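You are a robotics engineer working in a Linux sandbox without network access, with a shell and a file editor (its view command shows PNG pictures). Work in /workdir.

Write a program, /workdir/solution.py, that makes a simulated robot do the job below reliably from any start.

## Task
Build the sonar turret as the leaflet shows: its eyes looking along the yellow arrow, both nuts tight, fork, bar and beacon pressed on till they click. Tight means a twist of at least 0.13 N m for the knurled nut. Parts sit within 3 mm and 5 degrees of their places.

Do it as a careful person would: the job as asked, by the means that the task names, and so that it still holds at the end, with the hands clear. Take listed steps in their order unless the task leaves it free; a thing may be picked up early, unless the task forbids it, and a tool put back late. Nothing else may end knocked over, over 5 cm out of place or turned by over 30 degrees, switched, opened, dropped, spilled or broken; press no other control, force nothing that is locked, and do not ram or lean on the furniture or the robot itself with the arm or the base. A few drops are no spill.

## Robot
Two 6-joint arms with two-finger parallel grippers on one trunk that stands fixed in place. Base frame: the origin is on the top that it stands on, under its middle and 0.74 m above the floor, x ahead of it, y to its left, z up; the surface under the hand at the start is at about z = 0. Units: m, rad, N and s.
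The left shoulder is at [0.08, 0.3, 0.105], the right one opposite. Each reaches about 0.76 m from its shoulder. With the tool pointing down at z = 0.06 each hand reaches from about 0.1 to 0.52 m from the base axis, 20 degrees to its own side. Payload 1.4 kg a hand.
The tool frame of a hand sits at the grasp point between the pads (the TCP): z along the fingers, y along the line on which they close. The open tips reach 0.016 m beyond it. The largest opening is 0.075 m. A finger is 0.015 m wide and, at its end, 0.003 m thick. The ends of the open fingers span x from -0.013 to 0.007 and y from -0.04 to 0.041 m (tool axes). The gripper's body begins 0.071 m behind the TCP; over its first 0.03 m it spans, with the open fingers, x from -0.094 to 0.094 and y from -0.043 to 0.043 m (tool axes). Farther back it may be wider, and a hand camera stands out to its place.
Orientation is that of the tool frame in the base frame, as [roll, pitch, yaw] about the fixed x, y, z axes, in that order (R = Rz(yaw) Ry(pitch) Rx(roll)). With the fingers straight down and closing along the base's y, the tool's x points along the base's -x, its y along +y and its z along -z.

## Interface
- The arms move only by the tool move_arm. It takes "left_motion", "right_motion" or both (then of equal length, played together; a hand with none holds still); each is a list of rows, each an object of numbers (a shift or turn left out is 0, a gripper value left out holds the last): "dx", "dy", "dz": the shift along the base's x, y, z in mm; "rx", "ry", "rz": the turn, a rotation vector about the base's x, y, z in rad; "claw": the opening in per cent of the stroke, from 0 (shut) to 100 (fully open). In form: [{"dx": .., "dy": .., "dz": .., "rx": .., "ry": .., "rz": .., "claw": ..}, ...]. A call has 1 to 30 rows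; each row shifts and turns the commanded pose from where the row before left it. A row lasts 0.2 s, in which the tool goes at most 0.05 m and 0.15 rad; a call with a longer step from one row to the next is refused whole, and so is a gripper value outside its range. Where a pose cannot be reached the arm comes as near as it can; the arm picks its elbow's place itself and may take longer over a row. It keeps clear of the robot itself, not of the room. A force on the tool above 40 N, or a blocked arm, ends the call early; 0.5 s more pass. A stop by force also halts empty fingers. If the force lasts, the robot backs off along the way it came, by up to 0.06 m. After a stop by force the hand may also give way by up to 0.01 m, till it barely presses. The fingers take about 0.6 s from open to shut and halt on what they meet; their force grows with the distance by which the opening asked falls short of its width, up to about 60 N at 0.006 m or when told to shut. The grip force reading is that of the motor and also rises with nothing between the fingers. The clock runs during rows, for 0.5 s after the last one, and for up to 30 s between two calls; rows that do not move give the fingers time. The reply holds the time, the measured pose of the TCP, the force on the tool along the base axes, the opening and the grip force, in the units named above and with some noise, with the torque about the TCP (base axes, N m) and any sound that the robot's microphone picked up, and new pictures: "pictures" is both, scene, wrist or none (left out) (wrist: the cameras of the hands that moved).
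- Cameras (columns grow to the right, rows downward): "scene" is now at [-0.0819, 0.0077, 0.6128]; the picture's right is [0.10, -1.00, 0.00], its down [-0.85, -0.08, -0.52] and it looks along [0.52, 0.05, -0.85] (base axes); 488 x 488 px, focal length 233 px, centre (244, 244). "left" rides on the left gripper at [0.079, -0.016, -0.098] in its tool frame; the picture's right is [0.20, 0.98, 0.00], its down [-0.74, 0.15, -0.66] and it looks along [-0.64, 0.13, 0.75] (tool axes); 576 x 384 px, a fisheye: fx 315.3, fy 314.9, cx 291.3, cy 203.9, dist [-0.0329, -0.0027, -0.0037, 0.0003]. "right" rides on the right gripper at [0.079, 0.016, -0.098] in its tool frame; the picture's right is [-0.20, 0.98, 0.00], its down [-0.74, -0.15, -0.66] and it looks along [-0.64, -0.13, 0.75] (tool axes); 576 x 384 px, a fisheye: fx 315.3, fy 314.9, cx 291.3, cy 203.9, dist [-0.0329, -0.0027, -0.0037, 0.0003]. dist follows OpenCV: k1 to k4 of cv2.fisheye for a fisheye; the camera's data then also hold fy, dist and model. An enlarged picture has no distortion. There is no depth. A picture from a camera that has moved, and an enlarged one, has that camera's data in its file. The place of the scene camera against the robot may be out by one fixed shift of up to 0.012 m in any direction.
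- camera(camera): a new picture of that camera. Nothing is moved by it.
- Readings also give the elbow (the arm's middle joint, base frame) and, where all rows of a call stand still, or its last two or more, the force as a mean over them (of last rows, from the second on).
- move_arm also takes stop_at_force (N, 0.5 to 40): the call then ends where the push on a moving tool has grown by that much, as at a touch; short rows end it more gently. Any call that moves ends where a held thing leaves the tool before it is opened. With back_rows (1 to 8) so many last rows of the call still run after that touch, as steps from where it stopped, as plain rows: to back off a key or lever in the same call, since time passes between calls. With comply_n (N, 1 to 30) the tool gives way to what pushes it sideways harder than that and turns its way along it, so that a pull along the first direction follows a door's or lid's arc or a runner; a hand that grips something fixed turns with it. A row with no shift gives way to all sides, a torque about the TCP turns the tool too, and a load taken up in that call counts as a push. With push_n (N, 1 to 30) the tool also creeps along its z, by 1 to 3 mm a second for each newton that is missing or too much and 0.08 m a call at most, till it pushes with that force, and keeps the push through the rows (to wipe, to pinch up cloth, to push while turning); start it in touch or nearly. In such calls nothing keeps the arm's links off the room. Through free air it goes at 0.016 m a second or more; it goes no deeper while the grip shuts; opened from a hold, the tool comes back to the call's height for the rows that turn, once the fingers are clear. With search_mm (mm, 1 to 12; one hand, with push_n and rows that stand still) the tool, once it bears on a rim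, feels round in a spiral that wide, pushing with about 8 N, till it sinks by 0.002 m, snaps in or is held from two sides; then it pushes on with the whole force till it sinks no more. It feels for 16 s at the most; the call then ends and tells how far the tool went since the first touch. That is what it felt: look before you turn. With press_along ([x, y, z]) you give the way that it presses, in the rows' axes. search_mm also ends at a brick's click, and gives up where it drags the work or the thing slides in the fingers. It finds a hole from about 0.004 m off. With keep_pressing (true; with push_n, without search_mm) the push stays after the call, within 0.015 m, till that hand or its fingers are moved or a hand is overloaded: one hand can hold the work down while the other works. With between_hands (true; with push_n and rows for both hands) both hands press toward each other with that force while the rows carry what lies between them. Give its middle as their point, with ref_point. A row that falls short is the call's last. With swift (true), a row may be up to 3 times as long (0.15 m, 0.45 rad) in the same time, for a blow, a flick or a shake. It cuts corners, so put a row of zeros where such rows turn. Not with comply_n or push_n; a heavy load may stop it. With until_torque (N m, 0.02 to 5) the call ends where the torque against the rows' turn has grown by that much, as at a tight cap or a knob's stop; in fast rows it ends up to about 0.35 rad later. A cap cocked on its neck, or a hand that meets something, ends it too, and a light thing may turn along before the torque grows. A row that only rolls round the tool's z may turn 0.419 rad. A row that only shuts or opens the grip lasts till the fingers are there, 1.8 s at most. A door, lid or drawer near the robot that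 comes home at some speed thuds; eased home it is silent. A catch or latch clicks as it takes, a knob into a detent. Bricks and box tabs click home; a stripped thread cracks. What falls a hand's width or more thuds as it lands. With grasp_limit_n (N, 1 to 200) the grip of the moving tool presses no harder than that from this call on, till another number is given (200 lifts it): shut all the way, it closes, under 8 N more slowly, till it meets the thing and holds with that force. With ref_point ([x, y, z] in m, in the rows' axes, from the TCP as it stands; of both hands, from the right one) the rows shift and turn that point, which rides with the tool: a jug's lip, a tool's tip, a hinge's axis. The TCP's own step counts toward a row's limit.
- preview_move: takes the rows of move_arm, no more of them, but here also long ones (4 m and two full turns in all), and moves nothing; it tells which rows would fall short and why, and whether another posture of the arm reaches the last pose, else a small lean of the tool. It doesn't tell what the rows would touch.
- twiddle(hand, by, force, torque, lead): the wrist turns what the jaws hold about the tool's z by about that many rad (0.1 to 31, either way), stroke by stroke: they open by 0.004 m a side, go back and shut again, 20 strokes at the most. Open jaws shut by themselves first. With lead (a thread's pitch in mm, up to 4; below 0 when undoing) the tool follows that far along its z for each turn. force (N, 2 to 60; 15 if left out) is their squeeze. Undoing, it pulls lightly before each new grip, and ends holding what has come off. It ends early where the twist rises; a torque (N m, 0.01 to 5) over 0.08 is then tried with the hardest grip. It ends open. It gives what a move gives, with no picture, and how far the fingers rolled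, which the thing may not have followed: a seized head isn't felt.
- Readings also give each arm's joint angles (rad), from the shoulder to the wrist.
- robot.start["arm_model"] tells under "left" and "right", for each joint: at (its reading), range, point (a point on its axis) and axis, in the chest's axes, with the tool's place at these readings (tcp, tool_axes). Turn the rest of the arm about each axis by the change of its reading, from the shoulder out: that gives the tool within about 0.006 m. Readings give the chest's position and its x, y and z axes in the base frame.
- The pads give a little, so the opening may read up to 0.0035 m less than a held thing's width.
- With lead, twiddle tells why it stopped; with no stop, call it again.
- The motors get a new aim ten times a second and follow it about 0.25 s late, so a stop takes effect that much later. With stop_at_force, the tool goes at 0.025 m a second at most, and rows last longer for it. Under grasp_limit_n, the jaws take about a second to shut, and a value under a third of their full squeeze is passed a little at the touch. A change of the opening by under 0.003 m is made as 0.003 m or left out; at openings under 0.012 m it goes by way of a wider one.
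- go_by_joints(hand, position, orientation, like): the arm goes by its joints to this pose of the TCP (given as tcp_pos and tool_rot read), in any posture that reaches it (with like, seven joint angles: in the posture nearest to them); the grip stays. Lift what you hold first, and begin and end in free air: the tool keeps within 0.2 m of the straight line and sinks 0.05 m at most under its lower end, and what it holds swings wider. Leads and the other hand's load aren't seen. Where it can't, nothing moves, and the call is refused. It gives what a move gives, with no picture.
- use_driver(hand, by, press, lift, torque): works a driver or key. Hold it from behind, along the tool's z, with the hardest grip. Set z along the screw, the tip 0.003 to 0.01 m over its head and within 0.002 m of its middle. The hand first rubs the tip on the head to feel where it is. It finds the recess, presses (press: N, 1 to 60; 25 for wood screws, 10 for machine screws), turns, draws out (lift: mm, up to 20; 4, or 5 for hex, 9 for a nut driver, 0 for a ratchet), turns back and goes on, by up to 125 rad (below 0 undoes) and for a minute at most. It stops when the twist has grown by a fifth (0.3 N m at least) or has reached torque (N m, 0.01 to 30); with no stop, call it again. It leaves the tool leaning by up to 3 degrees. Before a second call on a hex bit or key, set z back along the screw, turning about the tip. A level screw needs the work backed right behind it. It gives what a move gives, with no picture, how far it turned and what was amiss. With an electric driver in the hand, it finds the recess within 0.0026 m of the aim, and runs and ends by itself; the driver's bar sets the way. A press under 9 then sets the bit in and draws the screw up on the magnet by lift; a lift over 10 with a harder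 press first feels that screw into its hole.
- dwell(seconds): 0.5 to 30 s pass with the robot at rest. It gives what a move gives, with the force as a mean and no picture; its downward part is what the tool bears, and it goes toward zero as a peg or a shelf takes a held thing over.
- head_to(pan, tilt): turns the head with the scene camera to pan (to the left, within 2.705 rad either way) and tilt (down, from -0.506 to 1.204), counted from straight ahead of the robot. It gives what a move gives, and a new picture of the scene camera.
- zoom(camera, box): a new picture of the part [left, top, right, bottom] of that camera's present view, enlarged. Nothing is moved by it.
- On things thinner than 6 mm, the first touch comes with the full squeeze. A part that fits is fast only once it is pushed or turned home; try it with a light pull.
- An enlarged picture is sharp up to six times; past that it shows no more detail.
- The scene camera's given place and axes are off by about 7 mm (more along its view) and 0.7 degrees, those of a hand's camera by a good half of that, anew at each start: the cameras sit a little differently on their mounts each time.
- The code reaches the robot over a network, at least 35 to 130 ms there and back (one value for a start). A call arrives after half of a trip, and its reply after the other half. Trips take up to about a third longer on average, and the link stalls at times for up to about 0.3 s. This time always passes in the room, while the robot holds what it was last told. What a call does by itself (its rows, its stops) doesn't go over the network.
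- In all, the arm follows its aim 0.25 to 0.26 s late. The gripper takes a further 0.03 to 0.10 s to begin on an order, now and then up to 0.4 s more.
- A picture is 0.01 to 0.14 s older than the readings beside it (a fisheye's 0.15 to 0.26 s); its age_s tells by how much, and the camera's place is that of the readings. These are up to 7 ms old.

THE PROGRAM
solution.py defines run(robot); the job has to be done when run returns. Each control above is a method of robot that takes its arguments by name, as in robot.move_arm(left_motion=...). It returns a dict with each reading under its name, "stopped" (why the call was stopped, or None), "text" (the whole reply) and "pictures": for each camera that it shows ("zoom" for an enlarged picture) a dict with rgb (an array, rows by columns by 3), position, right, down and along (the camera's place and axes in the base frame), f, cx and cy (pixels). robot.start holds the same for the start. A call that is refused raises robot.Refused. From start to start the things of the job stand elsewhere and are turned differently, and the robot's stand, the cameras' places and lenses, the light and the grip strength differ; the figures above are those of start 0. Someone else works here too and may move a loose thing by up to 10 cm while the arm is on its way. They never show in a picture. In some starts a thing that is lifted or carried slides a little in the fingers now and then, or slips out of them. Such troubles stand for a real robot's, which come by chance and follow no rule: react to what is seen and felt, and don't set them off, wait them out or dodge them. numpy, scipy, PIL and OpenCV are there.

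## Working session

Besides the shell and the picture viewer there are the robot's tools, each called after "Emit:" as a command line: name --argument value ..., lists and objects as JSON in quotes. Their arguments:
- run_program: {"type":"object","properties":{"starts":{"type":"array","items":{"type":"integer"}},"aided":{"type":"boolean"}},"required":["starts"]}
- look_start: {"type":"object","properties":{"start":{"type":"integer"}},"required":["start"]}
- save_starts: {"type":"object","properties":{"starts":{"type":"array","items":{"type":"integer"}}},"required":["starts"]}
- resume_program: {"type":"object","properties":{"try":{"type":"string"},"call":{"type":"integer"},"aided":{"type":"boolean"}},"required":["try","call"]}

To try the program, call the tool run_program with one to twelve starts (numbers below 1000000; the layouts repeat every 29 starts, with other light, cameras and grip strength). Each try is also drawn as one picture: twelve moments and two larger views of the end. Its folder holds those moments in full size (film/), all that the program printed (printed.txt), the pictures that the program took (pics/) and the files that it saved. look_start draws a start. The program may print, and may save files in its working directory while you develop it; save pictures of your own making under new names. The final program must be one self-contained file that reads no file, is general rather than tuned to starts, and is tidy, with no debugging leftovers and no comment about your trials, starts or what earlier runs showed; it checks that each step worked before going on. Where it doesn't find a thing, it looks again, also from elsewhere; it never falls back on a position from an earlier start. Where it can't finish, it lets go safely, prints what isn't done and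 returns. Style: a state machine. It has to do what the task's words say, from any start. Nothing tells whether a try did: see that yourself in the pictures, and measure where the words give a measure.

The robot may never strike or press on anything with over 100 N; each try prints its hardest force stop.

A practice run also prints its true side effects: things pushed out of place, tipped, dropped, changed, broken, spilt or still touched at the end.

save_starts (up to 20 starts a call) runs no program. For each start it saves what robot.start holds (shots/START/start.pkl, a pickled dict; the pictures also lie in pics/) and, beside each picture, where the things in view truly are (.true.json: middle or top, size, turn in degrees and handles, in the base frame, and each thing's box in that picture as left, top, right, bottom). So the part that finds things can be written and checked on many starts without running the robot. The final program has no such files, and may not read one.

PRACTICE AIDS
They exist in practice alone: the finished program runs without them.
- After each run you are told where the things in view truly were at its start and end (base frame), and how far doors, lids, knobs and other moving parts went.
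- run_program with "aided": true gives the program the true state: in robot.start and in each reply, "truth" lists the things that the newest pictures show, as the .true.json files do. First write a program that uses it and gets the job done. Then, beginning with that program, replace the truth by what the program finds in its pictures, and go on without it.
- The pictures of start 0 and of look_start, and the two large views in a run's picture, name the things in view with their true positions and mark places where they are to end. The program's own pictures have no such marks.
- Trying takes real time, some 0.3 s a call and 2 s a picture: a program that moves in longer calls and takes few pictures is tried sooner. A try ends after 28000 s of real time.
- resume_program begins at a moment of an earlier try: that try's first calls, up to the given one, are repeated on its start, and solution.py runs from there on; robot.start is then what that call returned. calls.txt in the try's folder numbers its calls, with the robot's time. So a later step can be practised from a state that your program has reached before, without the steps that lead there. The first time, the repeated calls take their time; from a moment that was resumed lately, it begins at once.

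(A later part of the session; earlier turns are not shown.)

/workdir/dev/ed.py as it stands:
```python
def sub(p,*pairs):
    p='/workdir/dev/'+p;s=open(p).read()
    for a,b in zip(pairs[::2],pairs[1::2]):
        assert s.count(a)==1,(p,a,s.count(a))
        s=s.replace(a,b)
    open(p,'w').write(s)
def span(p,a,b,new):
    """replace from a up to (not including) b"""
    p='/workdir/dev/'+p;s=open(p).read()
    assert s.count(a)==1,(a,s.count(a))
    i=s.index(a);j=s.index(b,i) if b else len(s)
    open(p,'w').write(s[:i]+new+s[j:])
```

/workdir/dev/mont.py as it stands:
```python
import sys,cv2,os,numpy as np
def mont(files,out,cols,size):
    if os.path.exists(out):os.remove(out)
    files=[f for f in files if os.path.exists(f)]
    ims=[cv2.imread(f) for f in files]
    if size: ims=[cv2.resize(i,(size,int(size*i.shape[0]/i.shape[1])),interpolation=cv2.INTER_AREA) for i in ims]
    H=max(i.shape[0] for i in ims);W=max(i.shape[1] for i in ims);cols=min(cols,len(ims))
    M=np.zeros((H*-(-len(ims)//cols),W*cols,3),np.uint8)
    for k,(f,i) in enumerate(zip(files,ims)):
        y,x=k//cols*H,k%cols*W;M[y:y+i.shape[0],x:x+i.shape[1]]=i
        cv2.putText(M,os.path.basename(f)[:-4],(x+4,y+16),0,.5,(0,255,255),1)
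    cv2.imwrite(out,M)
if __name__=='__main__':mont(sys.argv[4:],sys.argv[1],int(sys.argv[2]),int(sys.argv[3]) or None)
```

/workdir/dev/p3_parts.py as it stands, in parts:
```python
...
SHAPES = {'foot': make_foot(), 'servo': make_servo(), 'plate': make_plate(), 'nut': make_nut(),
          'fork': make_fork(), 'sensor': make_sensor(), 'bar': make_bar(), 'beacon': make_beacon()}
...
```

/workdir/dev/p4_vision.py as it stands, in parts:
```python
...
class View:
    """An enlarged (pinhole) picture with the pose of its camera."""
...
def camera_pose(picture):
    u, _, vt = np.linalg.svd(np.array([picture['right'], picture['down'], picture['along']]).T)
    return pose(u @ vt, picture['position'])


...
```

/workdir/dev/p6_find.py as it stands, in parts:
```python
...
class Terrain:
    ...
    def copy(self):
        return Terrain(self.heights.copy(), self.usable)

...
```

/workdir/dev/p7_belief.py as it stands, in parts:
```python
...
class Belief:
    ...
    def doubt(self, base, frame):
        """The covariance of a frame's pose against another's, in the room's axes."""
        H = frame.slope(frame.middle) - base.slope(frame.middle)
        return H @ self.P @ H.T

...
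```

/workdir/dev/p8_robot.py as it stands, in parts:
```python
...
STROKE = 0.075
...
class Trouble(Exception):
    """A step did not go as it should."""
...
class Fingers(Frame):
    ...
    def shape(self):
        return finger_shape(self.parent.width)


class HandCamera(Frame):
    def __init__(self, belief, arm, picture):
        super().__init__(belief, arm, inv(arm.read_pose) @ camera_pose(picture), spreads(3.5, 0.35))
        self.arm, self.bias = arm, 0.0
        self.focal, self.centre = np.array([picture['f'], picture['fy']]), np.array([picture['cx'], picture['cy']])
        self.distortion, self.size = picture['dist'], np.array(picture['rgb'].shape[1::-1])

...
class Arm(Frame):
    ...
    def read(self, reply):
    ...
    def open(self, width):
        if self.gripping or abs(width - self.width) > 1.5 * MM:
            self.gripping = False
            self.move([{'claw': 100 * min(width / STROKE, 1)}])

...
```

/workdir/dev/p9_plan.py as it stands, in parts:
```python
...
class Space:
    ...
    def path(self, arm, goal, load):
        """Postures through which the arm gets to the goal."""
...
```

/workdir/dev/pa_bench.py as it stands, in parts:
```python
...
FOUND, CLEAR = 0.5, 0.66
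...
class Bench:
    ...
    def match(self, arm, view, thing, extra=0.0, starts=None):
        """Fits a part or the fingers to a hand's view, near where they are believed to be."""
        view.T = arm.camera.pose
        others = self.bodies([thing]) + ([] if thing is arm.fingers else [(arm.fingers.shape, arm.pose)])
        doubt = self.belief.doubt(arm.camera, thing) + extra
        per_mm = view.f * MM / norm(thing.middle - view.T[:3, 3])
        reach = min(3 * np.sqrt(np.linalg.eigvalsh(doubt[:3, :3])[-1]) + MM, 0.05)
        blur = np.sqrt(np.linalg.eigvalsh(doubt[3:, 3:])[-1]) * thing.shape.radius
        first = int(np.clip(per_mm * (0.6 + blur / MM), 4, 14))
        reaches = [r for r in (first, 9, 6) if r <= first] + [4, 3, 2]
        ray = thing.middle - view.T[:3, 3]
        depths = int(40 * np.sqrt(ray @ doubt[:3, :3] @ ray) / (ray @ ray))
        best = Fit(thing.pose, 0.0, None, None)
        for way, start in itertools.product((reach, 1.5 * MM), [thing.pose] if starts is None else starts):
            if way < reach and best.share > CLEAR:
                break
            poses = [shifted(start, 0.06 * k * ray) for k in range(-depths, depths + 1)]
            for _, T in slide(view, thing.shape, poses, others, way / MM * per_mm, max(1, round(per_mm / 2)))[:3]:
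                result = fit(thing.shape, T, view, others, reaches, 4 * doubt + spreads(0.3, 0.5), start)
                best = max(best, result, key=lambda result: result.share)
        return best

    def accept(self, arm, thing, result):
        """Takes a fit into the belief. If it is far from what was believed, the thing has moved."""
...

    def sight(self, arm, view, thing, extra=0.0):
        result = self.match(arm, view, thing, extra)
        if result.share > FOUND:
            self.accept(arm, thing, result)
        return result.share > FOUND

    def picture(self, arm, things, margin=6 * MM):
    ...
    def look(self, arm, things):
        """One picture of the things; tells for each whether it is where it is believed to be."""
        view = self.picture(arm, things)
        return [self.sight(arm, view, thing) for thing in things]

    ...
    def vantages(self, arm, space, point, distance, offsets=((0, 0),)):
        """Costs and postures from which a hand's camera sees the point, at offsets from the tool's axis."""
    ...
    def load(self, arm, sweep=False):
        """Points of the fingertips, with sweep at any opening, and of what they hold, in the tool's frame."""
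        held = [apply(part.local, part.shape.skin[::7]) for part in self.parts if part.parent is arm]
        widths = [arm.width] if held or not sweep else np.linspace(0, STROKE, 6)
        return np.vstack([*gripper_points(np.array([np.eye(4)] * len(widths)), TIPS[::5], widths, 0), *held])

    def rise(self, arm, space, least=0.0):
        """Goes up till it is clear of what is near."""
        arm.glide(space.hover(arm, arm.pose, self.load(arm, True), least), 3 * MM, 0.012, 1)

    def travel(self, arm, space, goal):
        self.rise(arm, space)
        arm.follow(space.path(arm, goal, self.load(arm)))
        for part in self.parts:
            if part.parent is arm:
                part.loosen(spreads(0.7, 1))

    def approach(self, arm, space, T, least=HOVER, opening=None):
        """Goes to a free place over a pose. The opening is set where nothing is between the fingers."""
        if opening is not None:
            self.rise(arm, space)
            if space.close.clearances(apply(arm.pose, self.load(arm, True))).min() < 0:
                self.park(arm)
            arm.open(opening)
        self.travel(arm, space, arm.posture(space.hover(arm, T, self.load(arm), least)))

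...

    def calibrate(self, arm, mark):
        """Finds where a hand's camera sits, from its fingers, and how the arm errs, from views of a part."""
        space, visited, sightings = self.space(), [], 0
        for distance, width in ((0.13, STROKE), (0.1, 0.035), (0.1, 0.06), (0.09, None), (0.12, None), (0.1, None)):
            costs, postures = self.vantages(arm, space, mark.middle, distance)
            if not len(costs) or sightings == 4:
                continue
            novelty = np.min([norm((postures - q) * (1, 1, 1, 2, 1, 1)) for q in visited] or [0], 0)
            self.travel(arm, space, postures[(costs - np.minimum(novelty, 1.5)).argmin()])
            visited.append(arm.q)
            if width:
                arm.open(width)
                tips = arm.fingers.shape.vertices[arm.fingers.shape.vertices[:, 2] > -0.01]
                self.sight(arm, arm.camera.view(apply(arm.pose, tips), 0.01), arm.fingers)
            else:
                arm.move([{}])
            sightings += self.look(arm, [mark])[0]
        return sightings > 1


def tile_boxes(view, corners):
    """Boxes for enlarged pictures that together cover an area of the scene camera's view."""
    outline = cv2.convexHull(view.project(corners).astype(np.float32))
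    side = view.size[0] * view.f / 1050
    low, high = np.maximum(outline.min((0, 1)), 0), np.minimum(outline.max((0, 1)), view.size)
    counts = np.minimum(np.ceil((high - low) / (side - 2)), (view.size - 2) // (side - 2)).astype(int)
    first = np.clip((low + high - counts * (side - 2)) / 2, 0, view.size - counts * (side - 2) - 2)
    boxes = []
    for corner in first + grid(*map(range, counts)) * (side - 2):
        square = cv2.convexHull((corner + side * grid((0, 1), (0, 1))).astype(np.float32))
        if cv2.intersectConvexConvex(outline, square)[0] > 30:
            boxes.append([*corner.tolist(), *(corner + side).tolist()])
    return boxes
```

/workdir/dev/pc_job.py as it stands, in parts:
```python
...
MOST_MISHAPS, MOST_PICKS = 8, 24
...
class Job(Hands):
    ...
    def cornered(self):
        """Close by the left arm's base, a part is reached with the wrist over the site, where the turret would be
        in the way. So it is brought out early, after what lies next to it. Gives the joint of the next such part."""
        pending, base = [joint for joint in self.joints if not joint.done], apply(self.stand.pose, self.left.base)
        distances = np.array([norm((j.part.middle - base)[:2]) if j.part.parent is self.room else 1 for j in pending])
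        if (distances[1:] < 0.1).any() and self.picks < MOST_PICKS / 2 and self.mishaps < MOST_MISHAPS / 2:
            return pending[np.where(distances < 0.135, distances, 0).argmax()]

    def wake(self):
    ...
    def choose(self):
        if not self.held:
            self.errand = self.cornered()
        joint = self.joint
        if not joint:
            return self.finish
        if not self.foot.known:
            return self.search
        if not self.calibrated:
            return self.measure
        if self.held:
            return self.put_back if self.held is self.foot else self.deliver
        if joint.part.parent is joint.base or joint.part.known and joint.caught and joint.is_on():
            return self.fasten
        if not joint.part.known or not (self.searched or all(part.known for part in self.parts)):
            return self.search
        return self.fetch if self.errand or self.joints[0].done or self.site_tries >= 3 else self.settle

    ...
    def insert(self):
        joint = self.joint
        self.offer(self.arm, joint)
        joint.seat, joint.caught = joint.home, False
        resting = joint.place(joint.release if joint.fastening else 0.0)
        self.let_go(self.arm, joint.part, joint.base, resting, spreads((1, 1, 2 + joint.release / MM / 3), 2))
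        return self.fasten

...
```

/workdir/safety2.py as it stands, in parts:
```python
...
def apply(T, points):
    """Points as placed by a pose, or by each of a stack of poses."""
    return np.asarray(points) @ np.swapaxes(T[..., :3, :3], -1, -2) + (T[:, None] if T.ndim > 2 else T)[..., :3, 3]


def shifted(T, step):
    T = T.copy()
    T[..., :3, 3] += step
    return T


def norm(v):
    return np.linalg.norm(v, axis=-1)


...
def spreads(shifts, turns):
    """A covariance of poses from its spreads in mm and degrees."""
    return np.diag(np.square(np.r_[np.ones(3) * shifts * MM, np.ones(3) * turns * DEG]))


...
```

View /workdir/pics/m.png

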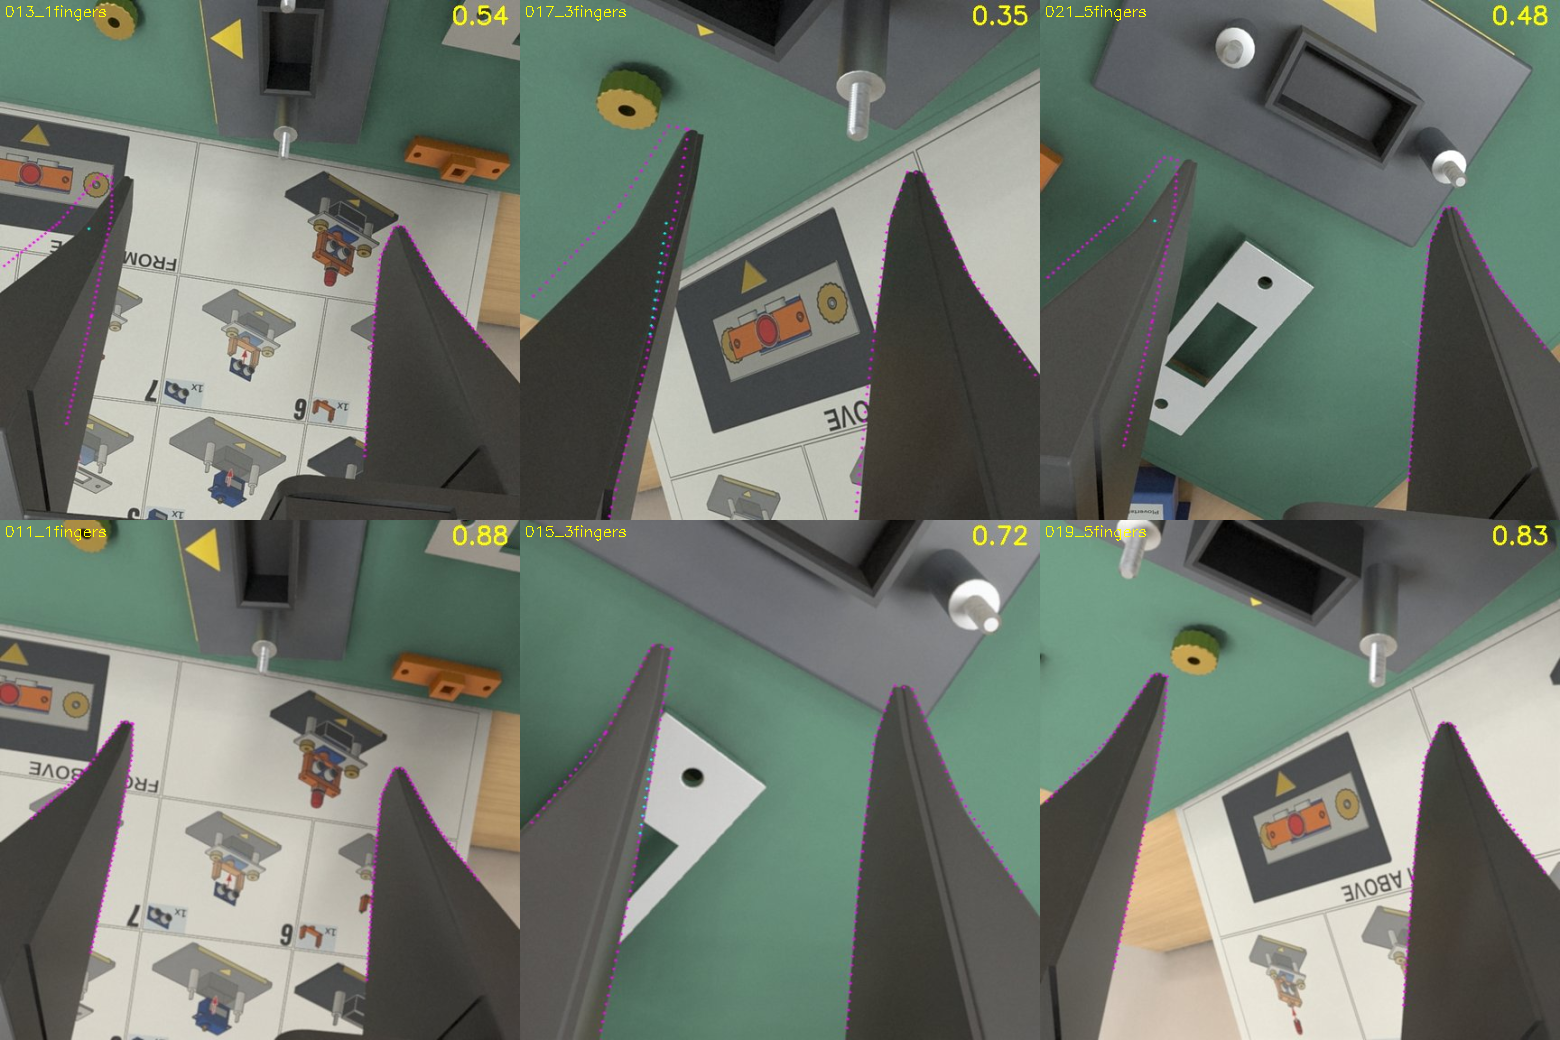

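```bash
cd /workdir; for d in runs/05[5-9]_* runs/06*_*; do [ -f $d/log.txt ] && echo -n "$(basename $d | sed 's/_start/:/') $(grep 'see fingers' $d/log.txt | awk '{printf "%s ", $4}')| "; done | fold -w 200; echo; ls runs/068_start181/pics | head -30 | tr '\n' ' '; cat dev/dbg.py | head -30; cat dev/p4_vision.py | sed -n 95,209p
```

```text
055:12 0.87 0.74 0.85 | 057:14 0.48 0.76 0.82 | 057:17 0.88 0.73 0.83 | 057:18 0.46 0.44 0.59 | 057:19 0.86 0.74 0.84 | 058:20 0.46 0.41 0.85 | 058:21 0.83 0.74 0.83 | 058:22 0.87 0.73 0.81 | 058:23 0
.86 0.73 0.84 | 058:24 0.46 0.40 0.45 | 058:25 0.88 0.73 0.86 | 058:26 0.88 0.72 0.79 | 058:27 0.90 0.73 0.83 | 059:28 0.49 0.80 0.83 | 059:43 0.53 0.54 0.56 | 059:51 0.50 0.42 0.50 | 059:7 0.87 0.70 
0.86 0.79 0.73 0.80 | 060:28 0.48 0.50 0.82 | 060:51 0.47 0.43 0.51 | 060:57 0.88 0.76 0.86 | 060:7 0.87 0.70 0.86 | 061:65 0.85 0.73 0.84 | 061:7 0.86 0.72 0.85 0.77 0.74 0.78 | 061:72 | 061:80 0.85 
0.73 0.82 | 065:102 0.53 0.41 0.44 | 065:110 0.84 0.72 0.83 | 065:120 0.55 0.51 0.58 | 065:129 0.86 0.76 0.85 | 065:144 0.88 0.75 0.86 | 065:152 0.86 0.77 0.83 | 065:65 0.73 0.73 0.84 | 065:72 0.45 0.
70 0.88 | 066:110 0.84 0.72 0.83 | 066:123 0.49 0.70 0.84 | 066:152 0.87 0.78 0.83 | 066:65 0.61 0.74 0.84 0.82 0.75 0.82 | 068:181 0.54 0.35 0.48 | 068:210 0.88 0.72 0.83 | 068:239 0.84 0.72 0.82 0.8
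7 0.67 0.85 | 068:94 0.51 0.40 0.44 | 
000_left.json 000_left.png 000_right.json 000_right.png 000_scene.json 000_scene.png 004_scene.json 004_scene.png 005_zoom.json 005_zoom.png 006_zoom.json 006_zoom.png 007_zoom.json 007_zoom.png 008_zoom.json 008_zoom.png 009_zoom.json 009_zoom.png 010_zoom.json 010_zoom.png 011_zoom.json 011_zoom.png 012_zoom.json 012_zoom.png 015_zoom.json 015_zoom.png 016_zoom.json 016_zoom.png 019_zoom.json 019_zoom.png import json,glob,pickle
from p4_vision import *
from mont import mont
np.set_printoptions(precision=4,suppress=True,linewidth=170)
def load(f):
    f=f[:-4] if f.endswith('.png') else f
    p=json.load(open(f+'.json'));p={k:(np.array(v) if isinstance(v,list) else v) for k,v in p.items()};p['rgb']=cv2.imread(f+'.png')[...,::-1].copy();return p
def draw(view,bodies,others=(),k=1,gain=1.0,base=None):
    im=cv2.resize(np.ascontiguousarray(view.rgb[...,::-1] if base is None else base),None,fx=k,fy=k,interpolation=cv2.INTER_CUBIC)
    if gain!=1: im=(255*(im/255.)**(1/gain)).astype(np.uint8)
    back=inv(view.T)
    for i,(s,T) in enumerate(bodies):
        c=Contour(view,s,back@T,[(a,back@P) for j,(a,P) in enumerate(list(bodies)+list(others)) if j!=i],count=300)
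        for p,w in zip(c.pixels,c.weights):
            cv2.circle(im,tuple(np.round(((p+.5)*k-.5)*16).astype(int)),14,(255,0,255) if w>.5 else (255,255,0),-1,cv2.LINE_AA,4)
    return im
        segments, owners, printed = np.vstack(segments), np.concatenate(owners), np.concatenate(printed)
        ends = view.pixels(apply(T, segments))
        lengths = np.minimum(norm(ends[:, 1] - ends[:, 0]), view.size.max()) + 1e-6
        marks = np.cumsum(lengths)
        stations = np.arange(0.5, marks[-1], max(2.0, marks[-1] / (2 * count)))
        i = np.searchsorted(marks, stations)
        part = ((marks[i] - stations) / lengths[i])[:, None]
        points = segments[i, 1] + part * (segments[i, 0] - segments[i, 1])
        across = unit(ends[i, 1] - ends[i, 0])[:, ::-1] * (1, -1)
        seen = apply(T, points)
        pixels, distance = view.pixels(seen), norm(seen)
        step = across * (0.12 * MM * view.f / distance)[:, None]
        bodies = [(shape, T)] + list(others)
        depth, which, normals = (a.reshape(2, len(i), *a.shape[1:]) for a in
                                 cast(bodies, view.rays(np.vstack([pixels - step, pixels + step]))))
        colours = np.array([s.colour for body, _ in bodies for s in body.solids] + [''])[which]
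        in_front = (which != owners[i]) & (depth < distance - 0.6 * MM)
        in_front |= (which == owners[i]) & printed[i] & (depth < distance - 1.5 * MM)
        leap = np.abs(np.minimum(depth[0], 9) - np.minimum(depth[1], 9)) > 2 * MM
        two_colours = colours[0] != colours[1]
        bend = (normals[0] * normals[1]).sum(1) < 0.9
        keep = view.shows(pixels) & ~in_front.any(0) & (printed[i] | leap | two_colours | bend)
        keep &= points[:, 2] > shape.floor
        self.points, self.pixels, self.across = points[keep], pixels[keep], across[keep]
        self.weights = np.where(two_colours | printed[i], 1.0, 0.35)[keep]


def edge_profiles(view, pixels, across, reach):
    """Strength of the colour change along each sample's normal, for offsets -reach..reach."""
    offsets = np.arange(-reach - 1, reach + 2, dtype=np.float32)
    along = across[:, ::-1] * (1, -1)
    total = 0
    for side in (-1.5, 0, 1.5):
        at = ((pixels + side * along)[:, None] + offsets[:, None] * across[:, None]).astype(np.float32)
        total = total + cv2.remap(view.smooth, at, None, cv2.INTER_LINEAR, borderMode=cv2.BORDER_REPLICATE)
    return norm(total[:, 2:] - total[:, :-2]) / 6


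def match_edges(view, contour, reach):
    """For each sample the offset to the likeliest edge within reach, and a trust from 0 to 1."""
    strength = edge_profiles(view, contour.pixels, contour.across, reach + 1)
    left, middle, right = strength[:, :-2], strength[:, 1:-1], strength[:, 2:]
    offsets = np.arange(-reach, reach + 1)
    merit = ((middle >= left) & (middle > right)) * np.sqrt(middle) * np.exp(-(offsets / reach) ** 2)
    rows, best = np.arange(len(merit)), merit.argmax(1)
    a, b, c = left[rows, best], middle[rows, best], right[rows, best]
    fine = np.clip(0.5 * (a - c) / np.minimum(a - 2 * b + c, -1e-6), -0.5, 0.5)
    return offsets[best] + fine, np.clip((b - 0.08) / 0.25, 0, 1) * (merit[rows, best] > 0)


def pixel_jacobian(view, seen, across, about):
    """How far samples move along their normals as the body shifts, and turns about a point."""
    slope = view.f / seen[:, 2:] * np.c_[across, -(across * seen[:, :2]).sum(1) / seen[:, 2]]
    return np.c_[slope, np.cross(seen - about, slope)]


Fit = collections.namedtuple('Fit', 'pose share noise rest')


def fit(shape, T, view, others, reaches, doubt, prior=None):
    """Moves a shape until its edges lie on those of the view, drawn toward prior (else T) as far as
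    the covariance doubt allows. Gives the pose, the share of its edges that were found, the
    covariance of what the edges tell, and the further step that they alone would take."""
    prior = (T if prior is None else prior) @ shift(shape.centre)
    firmness, back = np.linalg.inv(doubt), inv(view.T)
    others = [(s, back @ P) for s, P in others]
    slack = shape.slack * view.f / norm(apply(back @ T, shape.centre))
    for reach in np.add(reaches, round(slack)):
        contour = Contour(view, shape, back @ T, others)
        if len(contour.points) < 12:
            return Fit(T, 0.0, None, None)
        offsets, trust = match_edges(view, contour, reach)
        targets = contour.pixels + offsets[:, None] * contour.across
        for spread in np.array([1, 0.5, 0.3, 0.25]) * reach + 0.2:
            middle, seen = apply(T, shape.centre), apply(back @ T, contour.points)
            error = ((targets - view.pixels(seen)) * contour.across).sum(1)
            J = pixel_jacobian(view, seen, contour.across, apply(back, middle)) @ np.kron(np.eye(2), back[:3, :3])
            w = contour.weights * trust / (1 + (error / spread) ** 2) ** 2 / (4 * spread ** 2)
            H, pull = J.T @ (J * w[:, None]) + np.diag([25.0] * 3 + [0.1] * 3), J.T @ (w * error)
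            step = np.linalg.solve(H + firmness, pull + firmness @ difference(prior, T @ shift(shape.centre)))
            T = shift(step[:3]) @ turn(step[3:], middle) @ T
    share = np.average(np.minimum(2 * trust, 1) * np.exp(-(error / (1.5 + slack)) ** 2), weights=contour.weights)
    return Fit(T, share, np.linalg.inv(H), np.linalg.solve(H, pull) - step)


def edge_maps(view, scale):
    """Blurred edge strength in a picture reduced by scale, for eight directions of the normal."""
    small = cv2.resize(view.smooth, None, fx=1 / scale, fy=1 / scale, interpolation=cv2.INTER_AREA)
    gx, gy = (cv2.Sobel(small, cv2.CV_32F, *order) / 8 for order in ((1, 0), (0, 1)))
    maps = []
    for a in np.arange(8) * np.pi / 8:
        c, s = np.float32(np.cos(a)), np.float32(np.sin(a))
        strength = np.maximum(norm(c * gx + s * gy) - norm(c * gy - s * gx), 0)
        maps.append(cv2.GaussianBlur(strength / (strength + 0.4), (0, 0), 0.8))
    return np.array(maps)


def slide(view, shape, poses, others=(), reach=60, scale=3):
    """Shifts each pose across the view to where its edges agree best; gives (merit, pose), best first."""
    n = int(reach / scale)
    maps = np.pad(edge_maps(view, scale), ((0, 0), (n + 1, n + 1), (n + 1, n + 1)))
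    windows = np.lib.stride_tricks.sliding_window_view(maps, (2 * n + 1, 2 * n + 1), (1, 2))
    back, results = inv(view.T), []
    for T in poses:
        contour = Contour(view, shape, back @ T, [(s, back @ P) for s, P in others], count=200)
        if len(contour.points) < 10:
            continue
        bins = np.round(np.arctan2(*contour.across.T[::-1]) * 8 / np.pi).astype(int) % 8
        u, v = np.round((contour.pixels.T + 0.5) / scale + 0.5).astype(int)
        merit = np.tensordot(contour.weights, windows[bins, v, u], 1) / contour.weights.sum()
        dv, du = np.unravel_index(merit.argmax(), merit.shape)
        middle = apply(back @ T, contour.points.mean(0))
        moved = view.rays(view.pixels(middle) + scale * np.array([du - n, dv - n])) * norm(middle)
        results.append((merit.max(), shift(view.T[:3, :3] @ (moved - middle)) @ T))
    return sorted(results, key=lambda result: -result[0])
```

```bash
cd /workdir; sed -n 1,94p dev/p4_vision.py; cat dev/harness.py | sed -n 1,70p; cat runs/068_start181/pics/015_zoom.json; grep -n zoom runs/068_start181/calls.txt | sed -n 8,14p | cut -c1-150
```

```text
from p2_shape import *


# ---------------------------------------------------------------- pictures and edge fitting

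BOARD_TINT = np.array([-0.37, -0.2], np.float32)


def colour_cast(tints, otherwise):
    """By how much a picture's tints are off, told by the board if enough of it shows."""
    off = tints - BOARD_TINT
    greenish = off[norm(off - (-0.02, 0.04)) < 0.2]
    cast = np.median(greenish, 0) if len(greenish) else 0.0
    return cast if (norm(off - cast) < 0.08).mean() > 0.012 else otherwise


class View:
    """An enlarged (pinhole) picture with the pose of its camera."""

    def __init__(self, picture, T=None, bias=0.0):
        self.rgb = picture['rgb']
        self.f = picture['f']
        self.centre = np.array([picture['cx'], picture['cy']]) - 0.5
        self.T = camera_pose(picture) if T is None else T
        self.size = np.array(self.rgb.shape[1::-1])
        self.smooth = cv2.GaussianBlur(np.sqrt(self.rgb.astype(np.float32) + 4), (0, 0), 0.8)
        levels = np.log(self.smooth ** 2 + 4)
        tint = levels[..., ::2] - levels[..., 1:2]
        self.bias = colour_cast(tint[::4, ::4].reshape(-1, 2), bias)
        self.tint = tint - self.bias

    def mask(self, colour):
        """Where the picture has a colour, by its red and blue against its green."""
        red, blue = self.tint[..., 0], self.tint[..., 1]
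        if colour == 'blue':
            return (blue > 0.25) & (red < -0.15)
        if colour == 'red':
            return (red > 0.65) & (blue > -0.55)
        if colour in ('orange', 'brass'):
            reddish = red > np.where(self.rgb[..., 0] > 240, 0.3, 0.43)
            return reddish & (blue < -0.5) if colour == 'orange' else ~reddish & (blue < -0.62)
        if colour == 'green':
            return (red < -0.25) & (np.abs(blue + 0.2) < 0.1)
        return (np.abs(red) < 0.13) & (np.abs(blue - 0.02) < 0.16)

    def around(self, point, radius):
        """The part of the view that shows a ball in the room."""
        half = 1.3 * self.f * radius / apply(inv(self.T), point)[2]
        (left, top), (right, bottom) = np.clip(self.project(point) + [[-half], [half]], 0, self.size).astype(int)
        part = copy.copy(self)
        part.rgb, part.smooth, part.tint = (a[top:bottom, left:right] for a in (self.rgb, self.smooth, self.tint))
        part.centre, part.size = self.centre - (left, top), np.array([right - left, bottom - top])
        return part

    def project(self, points):
        """Of points in the room."""
        return self.pixels(apply(inv(self.T), points))

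    def on_level(self, pixels, z):
        """Where the pixels' rays meet the height z."""
        rays = self.rays(pixels) @ self.T[:3, :3].T
        return self.T[:3, 3] + rays * (z - self.T[2, 3]) / np.minimum(rays[..., 2:], -1e-3)

    def pixels(self, points):
        """Of points in the camera's frame."""
        return self.centre + self.f * points[..., :2] / np.maximum(points[..., 2:], 1e-3)

    def rays(self, pixels):
        flat = (np.asarray(pixels, float) - self.centre) / self.f
        return unit(np.concatenate([flat, np.ones_like(flat[..., :1])], -1))

    def shows(self, pixels, border=3):
        return ((pixels > border) & (pixels < self.size - 1 - border)).all(-1)


def camera_pose(picture):
    u, _, vt = np.linalg.svd(np.array([picture['right'], picture['down'], picture['along']]).T)
    return pose(u @ vt, picture['position'])


class Contour:
    """Samples of the edges that a shape at pose T (camera's frame) shows in a view."""

    def __init__(self, view, shape, T, others=(), count=350):
        eye = inv(T)[:3, 3]
        segments, owners, printed = [], [], []
        for k, solid in enumerate(shape.solids):
            flat = view.pixels(apply(T, solid.vertices)).astype(np.float32)
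            hull = solid.vertices[cv2.convexHull(flat, returnPoints=False)[:, 0]]
            creases = solid.edges[(np.einsum('nij,nj->ni', solid.edges[:, 2:],
                                             unit(eye - solid.edges[:, 0])) > 0.1).all(1)]
            segments += [np.stack([hull, np.roll(hull, -1, 0)], 1), creases[:, :2]]
            owners.append(np.full(len(hull) + len(creases), k))
            printed += [np.zeros(len(hull), bool), (creases[:, 2] == creases[:, 3]).all(1)]
"""development wrapper: counts calls, draws fits, checkpoints"""
import sys,os,pickle,time,glob
from pa_bench import *
import pa_bench
from dbg import draw
np.set_printoptions(precision=2,suppress=True,linewidth=170)
U=np.r_[[1000]*3,[180/np.pi]*3]
LOG=open('log.txt','a',buffering=1)
def log(*a): print(f'[{S.n}]',*a,file=LOG)
class S: n=0;k=0;truth={}
class Proxy:
    def __init__(s,robot): s.r=robot;s.start=robot.start;s.Refused=robot.Refused
    def __getattr__(s,name):
        if name.startswith('_'): raise AttributeError
        def f(**kw):
            r=getattr(s.r,name)(**kw);S.n+=1
            if name!='zoom':S.r=r
            o={k:v for k,v in kw.items() if 'motion' not in k and k not in('box','camera','press_along','grasp_limit_n')}
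            extra=[l for l in r['text'].split('\n') if l.split(':')[0] not in s.start and 'mean force' not in l and 'joints allow' not in l and 'stopped in row' not in l and l.strip() and name not in('zoom','head_to')]
            if r['stopped'] or extra or (o and name!='head_to'): log(name,o,r['stopped'],extra)
            return r
        return f
_match=Bench.match
def match(self,arm,view,thing,extra=0.0,starts=None):
    d=np.sqrt(np.diag(self.belief.doubt(arm.camera,thing)))*U
    r=_match(self,arm,view,thing,extra,starts)
    e=difference(r.pose@shift(thing.pivot),thing.pose@shift(thing.pivot))*U
    log(f'  see {thing.name} {r.share:.2f} e',e,'doubt',d)
    im=draw(view,[(thing.shape,r.pose)],self.bodies([thing])+([] if thing is arm.fingers else [(arm.fingers.shape,arm.pose)]),gain=1.3)
    cv2.putText(im,f'{r.share:.2f}',(500,26),0,.9,(0,255,255),2)
    os.makedirs('fits',exist_ok=True);S.k+=1;cv2.imwrite(f'fits/{S.n:03d}_{S.k%10}{thing.name}.jpg',im,[1,85])
    if thing is not arm.fingers and (r.share<0.6 or os.environ.get('KEEP')==thing.name) and S.k%1==0 and len(glob.glob('fits/*.pk'))<12:
        pickle.dump((view.rgb,view.f,view.centre,view.T,view.bias,thing.name,thing.pose,r.pose),open(f'fits/{S.n:03d}_{S.k%10}{thing.name}.pk','wb'))
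    return r
Bench.match=match
class Pk(pickle.Pickler):
    def persistent_id(s,o):
        if isinstance(o,Proxy):return('robot',)
        for nm,D in(('K',KINDS),('S',SHAPES),('G',GRIPS)):
            if isinstance(o,(Kind,Shape,Grips)):
                for k,v in D.items():
                    if v is o:return(nm,k)
        if isinstance(o,np.ndarray) and o.size>1e6:
            import zlib;return('A',zlib.compress(o.tobytes(),1),o.shape,o.dtype.str)
def save(obj,tag):
    Pk(open(f'ck_{S.n:03d}_{tag}.pkl','wb')).dump((S.n,obj));log('checkpoint',tag)
def restore(path,proxy):
    class Up(pickle.Unpickler):
        def persistent_load(s,p):
            if p[0]=='robot':return proxy
            if p[0]=='A':
                import zlib;return np.frombuffer(zlib.decompress(p[1]),p[3]).reshape(p[2]).copy()
            return{'K':KINDS,'S':SHAPES,'G':GRIPS}[p[0]][p[1]]
    S.n,obj=Up(open(sorted(glob.glob(path))[-1],'rb')).load()
    return obj
{"position": [0.1723, 0.2647, 0.229], "right": [-0.1847, 0.9799, -0.0751], "down": [0.4505, 0.1523, 0.8797], "along": [0.8734, 0.1287, -0.4695], "f": 566.9, "cx": 296.7, "cy": 299.7, "age_s": 0.156}11:11 9.7 s zoom
13:13 16.4 s zoom
14:14 16.6 s zoom
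17:17 20.8 s zoom
18:18 21.0 s zoom
21:21 28.4 s zoom
22:22 28.6 s zoom
```

Emit:
save_starts --starts '[181,210,239,94,43,51,57,65,80]'

```text
shots/181: start.pkl, pics/000_scene.true.json, pics/000_right.true.json, pics/000_left.true.json
shots/210: start.pkl, pics/000_scene.true.json, pics/000_right.true.json, pics/000_left.true.json
shots/239: start.pkl, pics/000_scene.true.json, pics/000_right.true.json, pics/000_left.true.json
shots/94: start.pkl, pics/000_scene.true.json, pics/000_right.true.json, pics/000_left.true.json
shots/43: start.pkl, pics/000_scene.true.json, pics/000_right.true.json, pics/000_left.true.json
shots/51: start.pkl, pics/000_scene.true.json, pics/000_right.true.json, pics/000_left.true.json
shots/57: start.pkl, pics/000_scene.true.json, pics/000_right.true.json, pics/000_left.true.json
shots/65: start.pkl, pics/000_scene.true.json, pics/000_right.true.json, pics/000_left.true.json
shots/80: start.pkl, pics/000_scene.true.json, pics/000_right.true.json, pics/000_left.true.json
```

```bash
cd /workdir/dev; cat > tf.py <<'E'
"""finger calibration offline"""
import sys,os,glob,pickle,json;sys.path.insert(0,'/workdir/dev');os.chdir('/tmp')
from pa_bench import *
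from dbg import load,draw
np.set_printoptions(precision=1,suppress=True,linewidth=170)
class R:
    Refused=Exception
    def __init__(s,n):s.start=pickle.load(open(f'/workdir/shots/{n}/start.pkl','rb'))
def cases():
    seen=set()
    for d in sorted(glob.glob('/workdir/runs/0[4-9]*_start*'),reverse=True):
        n=int(d.split('start')[1])
        if n in seen or not os.path.exists(f'/workdir/shots/{n}/start.pkl') or not os.path.exists(d+'/log.txt') or open(d+'/log.txt').read().count('see fingers')<3:continue
        fs=[f for f in sorted(glob.glob(d+'/pics/*_zoom.png'))[:30] if cv2.imread(f).shape[0]==576][:6]
        if len(fs)<6:continue
        seen.add(n);yield n,fs[::2]
def bench(n):
    b=Bench(R(n));b.bodies=lambda without=():[];return b
if __name__=='__main__':
  E=[]
  for n,fs in cases():
    b=bench(n);arm=b.left;L=arm.camera.local.copy();out=[]
    for f,w in zip(fs,(.0749,.035,.06)):
        arm.width=w;v=View(load(f),arm.camera.pose)
        r=b.match(arm,v,arm.fingers);out.append(f'{r.share:.2f}')
        if r.share>float(os.environ.get('TH',FOUND)):b.accept(arm,arm.fingers,r)
    e=inv(L)@arm.camera.local;E.append(np.r_[e[:3,3]*1e3,Rotation.from_matrix(e[:3,:3]).as_rotvec()/DEG])
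    print(n,*out,E[-1],flush=True)
  print('mean',np.mean(E,0),'sd',np.std(E,0))
E
cp pa_bench.py /tmp/pa_bench.bak; sed -i 's/poses = \[shifted(start, 0.06 \* k \* ray) for k in range(-depths, depths + 1)\]/poses = [shifted(start, 0.03 * k * ray) for k in range(-6, 7)]/' pa_bench.py; TH=0.62 OMP_NUM_THREADS=1 timeout 550 python tf.py; cp /tmp/pa_bench.bak pa_bench.py
```

```text
94 0.86 0.71 0.84 [ 1.  -1.5  5.   0.1 -0.1  0.1]
239 0.85 0.72 0.82 [ 0.1 -1.8 -3.6  0.   0.   0. ]
210 0.88 0.73 0.83 [ 0.5 -6.1 -8.9 -0.1 -0.1 -0. ]
181 0.85 0.73 0.86 [-0.4 -0.7 -9.7 -0.4  0.3 -0.3]
65 0.85 0.73 0.84 [ 1.1 -2.4  5.3 -0.1  0.1 -0.1]
152 0.87 0.79 0.83 [-5.6 -0.4  5.   0.2  0.2  0.3]
123 0.85 0.69 0.84 [-1.  -6.   5.3  0.3  0.2  0.3]
110 0.84 0.72 0.84 [-1.5 -1.7  4.1  0.1  0.1  0. ]
72 0.87 0.70 0.86 [ 1.3 -3.7  7.9 -0.1  0.1  0.2]
144 0.88 0.75 0.86 [-1.2 -1.4 -2.4  0.3 -0.  -0.2]
129 0.86 0.77 0.85 [-4.5 -0.7  1.9  0.2  0.1  0.4]
120 0.88 0.77 0.82 [-7.1 -3.9 -0.7 -0.   0.1  0.3]
102 0.88 0.71 0.85 [ 0.2  1.2  5.3 -0.1  0.1  0.3]
80 0.86 0.73 0.82 [-0.7 -5.5  0.9  0.  -0.   0.4]
7 0.86 0.72 0.85 [ 4.5  2.9 -1.3  0.2  0.  -0.1]
57 0.88 0.76 0.86 [-1.2 -1.4 -0.5  0.1 -0.1  0.1]
51 0.87 0.70 0.83 [-0.2 -1.4  8.6  0.1 -0.1  0.2]
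28 0.90 0.81 0.83 [ -5.3   2.6 -13.6   0.1   0.1  -0.2]
43 0.89 0.80 0.84 [-5.1 -0.3 -7.5  0.   0.1  0. ]
27 0.90 0.73 0.83 [ 0.3 -3.1 -5.3  0.2  0.4 -0.2]
26 0.88 0.72 0.80 [ 1.  -2.1  0.6  0.1  0.3 -0. ]
25 0.88 0.72 0.86 [-0.6  1.  -3.9 -0.2  0.1  0.1]
24 0.87 0.70 0.83 [-0.2 -4.  10.1  0.4 -0.  -0.3]
23 0.86 0.74 0.84 [ 0.1 -0.4 -3.3  0.1 -0.   0.3]
22 0.87 0.73 0.82 [-2.1 -2.7  1.3  0.1  0.  -0.1]
21 0.84 0.74 0.83 [-1.6  1.6 -1.6 -0.   0.1  0.2]
20 0.86 0.71 0.86 [-2.   0.   9.9  0.1 -0.2 -0.1]
19 0.86 0.73 0.84 [ 1.5  2.8  1.7  0.   0.  -0.1]
18 0.88 0.73 0.85 [ 3.1  2.9  6.9 -0.2  0.1  0.2]
17 0.88 0.73 0.83 [ 0.8 -1.3  0.5 -0.   0.1  0.2]
14 0.86 0.76 0.83 [-5.4  0.9  5.6 -0.5 -0.1 -0.1]
12 0.87 0.74 0.84 [ 1.4 -2.2  0.   0.1  0.   0.1]
9 0.90 0.78 0.81 [ 1.8 -5.3 -9.8  0.1  0.2 -0.2]
16 0.89 0.71 0.84 [-0.7  1.2 -0.8 -0.2  0.1 -0.1]
15 0.87 0.72 0.85 [ 1.3 -1.5 -2.6 -0.   0.1  0.2]
13 0.86 0.73 0.83 [-0.3 -4.7  4.2  0.   0.1  0.4]
11 0.89 0.73 0.85 [ 0.3 -0.4  2.3  0.   0.1 -0. ]
10 0.86 0.72 0.86 [ 0.1 -2.3 11.1 -0.   0.1  0.3]
6 0.88 0.74 0.83 [-0.5 -3.7 -1.2 -0.1  0.1  0.2]
3 0.86 0.72 0.85 [-0.9 -3.9  1.9  0.1 -0.   0. ]
1 0.87 0.73 0.83 [-0.2  0.8  0.4 -0.1 -0.1 -0.2]
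5 0.86 0.73 0.84 [-0.9  1.1  8.8 -0.1  0.  -0.2]
2 0.84 0.73 0.85 [ 0.5 -2.4  2.5  0.1 -0.  -0.2]
8 0.87 0.71 0.83 [ 0.8  1.2 10.1  0.3  0.3 -0.1]
4 0.88 0.74 0.84 [ 1.2  3.5 -4.8  0.  -0.1  0. ]
0 0.88 0.73 0.84 [ 1.5  0.8 -2.9  0.1 -0.1  0.3]
mean [-0.5 -1.2  0.9  0.   0.1  0.1] sd [2.3 2.5 5.7 0.2 0.1 0.2]
```

```bash
cd /workdir/dev; cat > /tmp/e.py <<'E'
from ed import *
sub('p8_robot.py',"camera_pose(picture), spreads(3.5, 0.35))","camera_pose(picture), spreads((2.5, 2.8, 6), 0.35))")
sub('pa_bench.py',
"""        depths = int(40 * np.sqrt(ray @ doubt[:3, :3] @ ray) / (ray @ ray))
""","""        step = np.clip(2 * MM / thing.shape.radius, 0.03, 0.06)
        depths = int(2.4 / step * np.sqrt(ray @ doubt[:3, :3] @ ray) / (ray @ ray))
""",
"shifted(start, 0.06 * k * ray)","shifted(start, step * k * ray)",
"""    def sight(self, arm, view, thing, extra=0.0):
        result = self.match(arm, view, thing, extra)
        if result.share > FOUND:
            self.accept(arm, thing, result)
        return result.share > FOUND
""","""    def sight(self, arm, view, thing, extra=0.0, least=FOUND):
        result = self.match(arm, view, thing, extra)
        if result.share > least:
            self.accept(arm, thing, result)
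        return result.share > least
""",
"3 * MM, 0.012, 1)\n\n    def travel","3 * MM, 0.012, 2)\n\n    def travel",
"""            arm.open(opening)
        self.travel""","""            before = arm.width
            arm.open(opening)
            if arm.width > opening + 4 * MM:
                arm.open(before)
                raise Trouble(f'something is between the {arm.side} fingers')
        self.travel""")
span('pa_bench.py','    def calibrate(self','\n\ndef tile_boxes','''    def calibrate(self, arm, mark):
        """Finds where a hand's camera sits, from its fingers, and how the arm errs, from views of a part."""
        space, visited, fittings, sightings = self.space(), [], 0, 0
        for distance, width in ((0.13, STROKE), (0.1, 0.035), (0.1, 0.06), (0.09, 0.05), (0.12, STROKE), (0.1, 0.06)):
            costs, postures = self.vantages(arm, space, mark.middle, distance)
            if not len(costs) or fittings > 1 and sightings > 3:
                continue
            novelty = np.min([norm((postures - q) * (1, 1, 1, 2, 1, 1)) for q in visited] or [0], 0)
            self.travel(arm, space, postures[(costs - np.minimum(novelty, 1.5)).argmin()])
            visited.append(arm.q)
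            arm.open(width)
            tips = arm.fingers.shape.vertices[arm.fingers.shape.vertices[:, 2] > -0.01]
            view = arm.camera.view(apply(arm.pose, tips), 0.01)
            fittings += self.sight(arm, view, arm.fingers, 0.0 if fittings else spreads(7, 0), CLEAR)
            sightings += self.look(arm, [mark])[0]
        return fittings > 0 and sightings > 1
''')
sub('pc_job.py',"""        if (distances[1:] < 0.1).any() and self.picks < MOST_PICKS / 2 and self.mishaps < MOST_MISHAPS / 2:
            return pending[np.where(distances < 0.135, distances, 0).argmax()]
""","""        near = distances < 0.135
        worth_trying = self.picks < MOST_PICKS * 2 / 3 and self.mishaps < MOST_MISHAPS / 2
        if worth_trying and (near if self.errand else distances < 0.1)[1:].any():
            return pending[(near * distances).argmax()]
""",
"""        if not self.held:
            self.errand""","""        if not self.held and (not self.errand or self.errand.part.known):
            self.errand""")
E
PYTHONPATH=. python /tmp/e.py; python - <<'E'
import sys;sys.path.insert(0,'/workdir/dev')
from p3_parts import *
print({k:round(s.radius*1e3) for k,s in SHAPES.items()})
E
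sed -i "s/r=b.match(arm,v,arm.fingers);/r=b.match(arm,v,arm.fingers,0. if out and float(out[0])>CLEAR else spreads(7,0));/" tf.py; TH=0.66 OMP_NUM_THREADS=1 timeout 550 python tf.py | awk '{printf "%s:%s,%s,%s ",$1,$2,$3,$4}' | fold -w 200; grep -n "def ed\|^def " ed.py; cat watch.py
```

```text
{'foot': 85, 'servo': 31, 'plate': 54, 'nut': 11, 'fork': 36, 'sensor': 27, 'bar': 33, 'beacon': 16}
94:0.86,0.71,0.83 239:0.84,0.72,0.82 210:0.88,0.74,0.83 181:0.86,0.73,0.86 65:0.85,0.73,0.84 152:0.87,0.78,0.83 123:0.85,0.69,0.84 110:0.84,0.72,0.84 72:0.88,0.70,0.85 144:0.88,0.75,0.86 129:0.86,0.76
,0.85 120:0.88,0.77,0.82 102:0.88,0.71,0.85 80:0.85,0.73,0.82 7:0.86,0.72,0.85 57:0.88,0.76,0.86 51:0.87,0.69,0.83 28:0.90,0.81,0.83 43:0.90,0.81,0.84 27:0.90,0.73,0.83 26:0.88,0.72,0.80 25:0.88,0.73,
0.86 24:0.87,0.69,0.83 23:0.86,0.74,0.84 22:0.87,0.73,0.82 21:0.84,0.74,0.83 20:0.87,0.71,0.86 19:0.85,0.73,0.84 18:0.88,0.73,0.84 17:0.88,0.73,0.83 14:0.86,0.76,0.82 12:0.87,0.74,0.84 9:0.90,0.78,0.8
0 16:0.89,0.71,0.84 15:0.87,0.72,0.85 13:0.86,0.73,0.83 11:0.89,0.73,0.85 10:0.86,0.72,0.86 6:0.88,0.73,0.83 3:0.86,0.72,0.85 1:0.87,0.72,0.83 5:0.87,0.73,0.84 2:0.84,0.73,0.85 8:0.87,0.71,0.83 4:0.88
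,0.74,0.84 0:0.88,0.73,0.84 mean:[-0.5,-1.2,0.9 1:def sub(p,*pairs):
7:def span(p,a,b,new):
"""dev: runs the Job with logging"""
import functools,traceback,builtins
from harness import *
import pc_job,pb_hands,p9_plan,pa_bench
from pc_job import *
cv2.setNumThreads(1)
def wrap(cls,name,before=None,after=None):
    f=getattr(cls,name)
    @functools.wraps(f)
    def g(self,*a,**k):
        if before:before(self,*a,**k)
        r=f(self,*a,**k)
        if after:after(self,r,*a,**k)
        return r
    setattr(cls,name,g)
def clock():return getattr(S,'r',{}).get('clock',0)
def pp(T):return f'{np.round(T[:3,3]*1e3)} up{np.round(T[2,:3],2)} yaw {np.degrees(np.arctan2(T[1,0],T[0,0])):.0f}'
for n in 'wake measure search settle fetch dislodge deliver put_back insert fasten recover give_up finish'.split():
    wrap(Job,n,lambda s,n=n:log(f'== {n} {s.joint and s.joint.title} t={clock():.0f} cpu={time.process_time():.0f}'))
def ck(s):
    if s.joint and not s.held and s.joint.part.parent is not s.joint.base and getattr(S,'ckj',None) is not s.joint and s.calibrated:
        S.ckj=s.joint;save(s,s.joint.part.name)
wrap(Job,'choose',ck)
def best(s,r):
    if getattr(S,'lastplan',None)!=(id(s),len(s.stops)) and (s.stops or r[0]<=REGRIP_COST+1):S.lastplan=(id(s),len(s.stops));log(f'plan {r[0]:.2f} {r[1].side}',tuple(map(int,r[2])),'toolz',r[3][:3,2],'stops',len(s.stops))
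wrap(Plan,'best',None,best)
wrap(Bench,'find',None,lambda s,r,view,parts,*a,**k:[log('  find',p.name,pp(p.pose) if p in r else 'NOT FOUND') for p in parts])
wrap(Bench,'survey',lambda s,v:cv2.imwrite(f'survey{S.n:03d}.jpg',v.rgb[...,::-1]))
def lr(s,r,arm,parts,point):
    os.makedirs('fits',exist_ok=True)
wrap(Bench,'identify',None,lambda s,r,arm,p:log('  identify',p.name,r,pp(p.pose)))
wrap(Arm,'shut',None,lambda s,r,f,w:log(f'  shut {s.width*1e3:.1f}/{w*1e3:.1f}') if f!=NUT_GRIP else None)
wrap(Hands,'set_down',lambda s,arm,p,tool,T:log('  set_down',p.name,pp(T),'toolz',tool[:3,2]))
wrap(Hands,'shove',lambda s,arm,p,tool,end:log('  shove',p.name,difference(end,tool)*U,'toolz',tool[:3,2]))
wrap(Hands,'wiggle',None,lambda s,r,arm,j,*a,**k:log('  wiggle',j.offset()*U))
wrap(Hands,'inspect',None,lambda s,r,arm,j:log('  inspect',r,j.offset()*U))
wrap(Hands,'offer',lambda s,arm,j:log('  offer toolz',arm.pose[:3,2],'q',arm.q))
def tr(s,r,poses,forces,point,**k):
    if s.gripping and abs(s.width-.019)<.002 and abs(s.q[5])<.7 and np.allclose(forces[0],forces[-1]):log(f"  twist {r[s.side+'_ft_torque'][2]:.2f} roll {s.q[5]:.2f}")
wrap(Arm,'trace',None,tr)
def pr(s,r,T,force=ORIGIN,point=ORIGIN,pace=0):
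    if norm(force)>3:log(f'  press {norm(force):.0f}',difference(s.pose,T)[:3]*1e3,r.get(s.side+'_mean force'))
wrap(Arm,'press',None,pr)
MOT=open('motion.txt','a',buffering=1)
_play=Arm.play
def play(s,rows,**k):
    try:return _play(s,rows,**k)
    finally:
        r=s.link.reply
        extra=[l for l in r['text'].split('\n') if l.split(':')[0] not in s.link.robot.start and 'mean force' not in l and l.strip()]
        print(f'[{S.n}] {s.side[0]} n{len(rows)} t{r["clock"]:.1f} q',s.q,'off',np.round(difference(s.read_pose,s.command)*U,1),f'w{s.width*1e3:.1f}','F',r[s.side+'_contact_force'],extra,file=MOT)
Arm.play=play
pc_job.print=lambda *a:(log('PRINT',*a),builtins.print(*a))
def go(robot,resume=None):
    try:
        if resume:
            job=restore(resume,Proxy(robot));S.r=robot.start;S.ckj=job.joint
            for arm in job.arms:arm.read(robot.start);arm.command=arm.read_pose
            job.wake=job.choose
        else:job=Job(Proxy(robot))
        job.run()
        log('END',clock())
    except Exception:
        log('CRASH',traceback.format_exc()[-900:])
```

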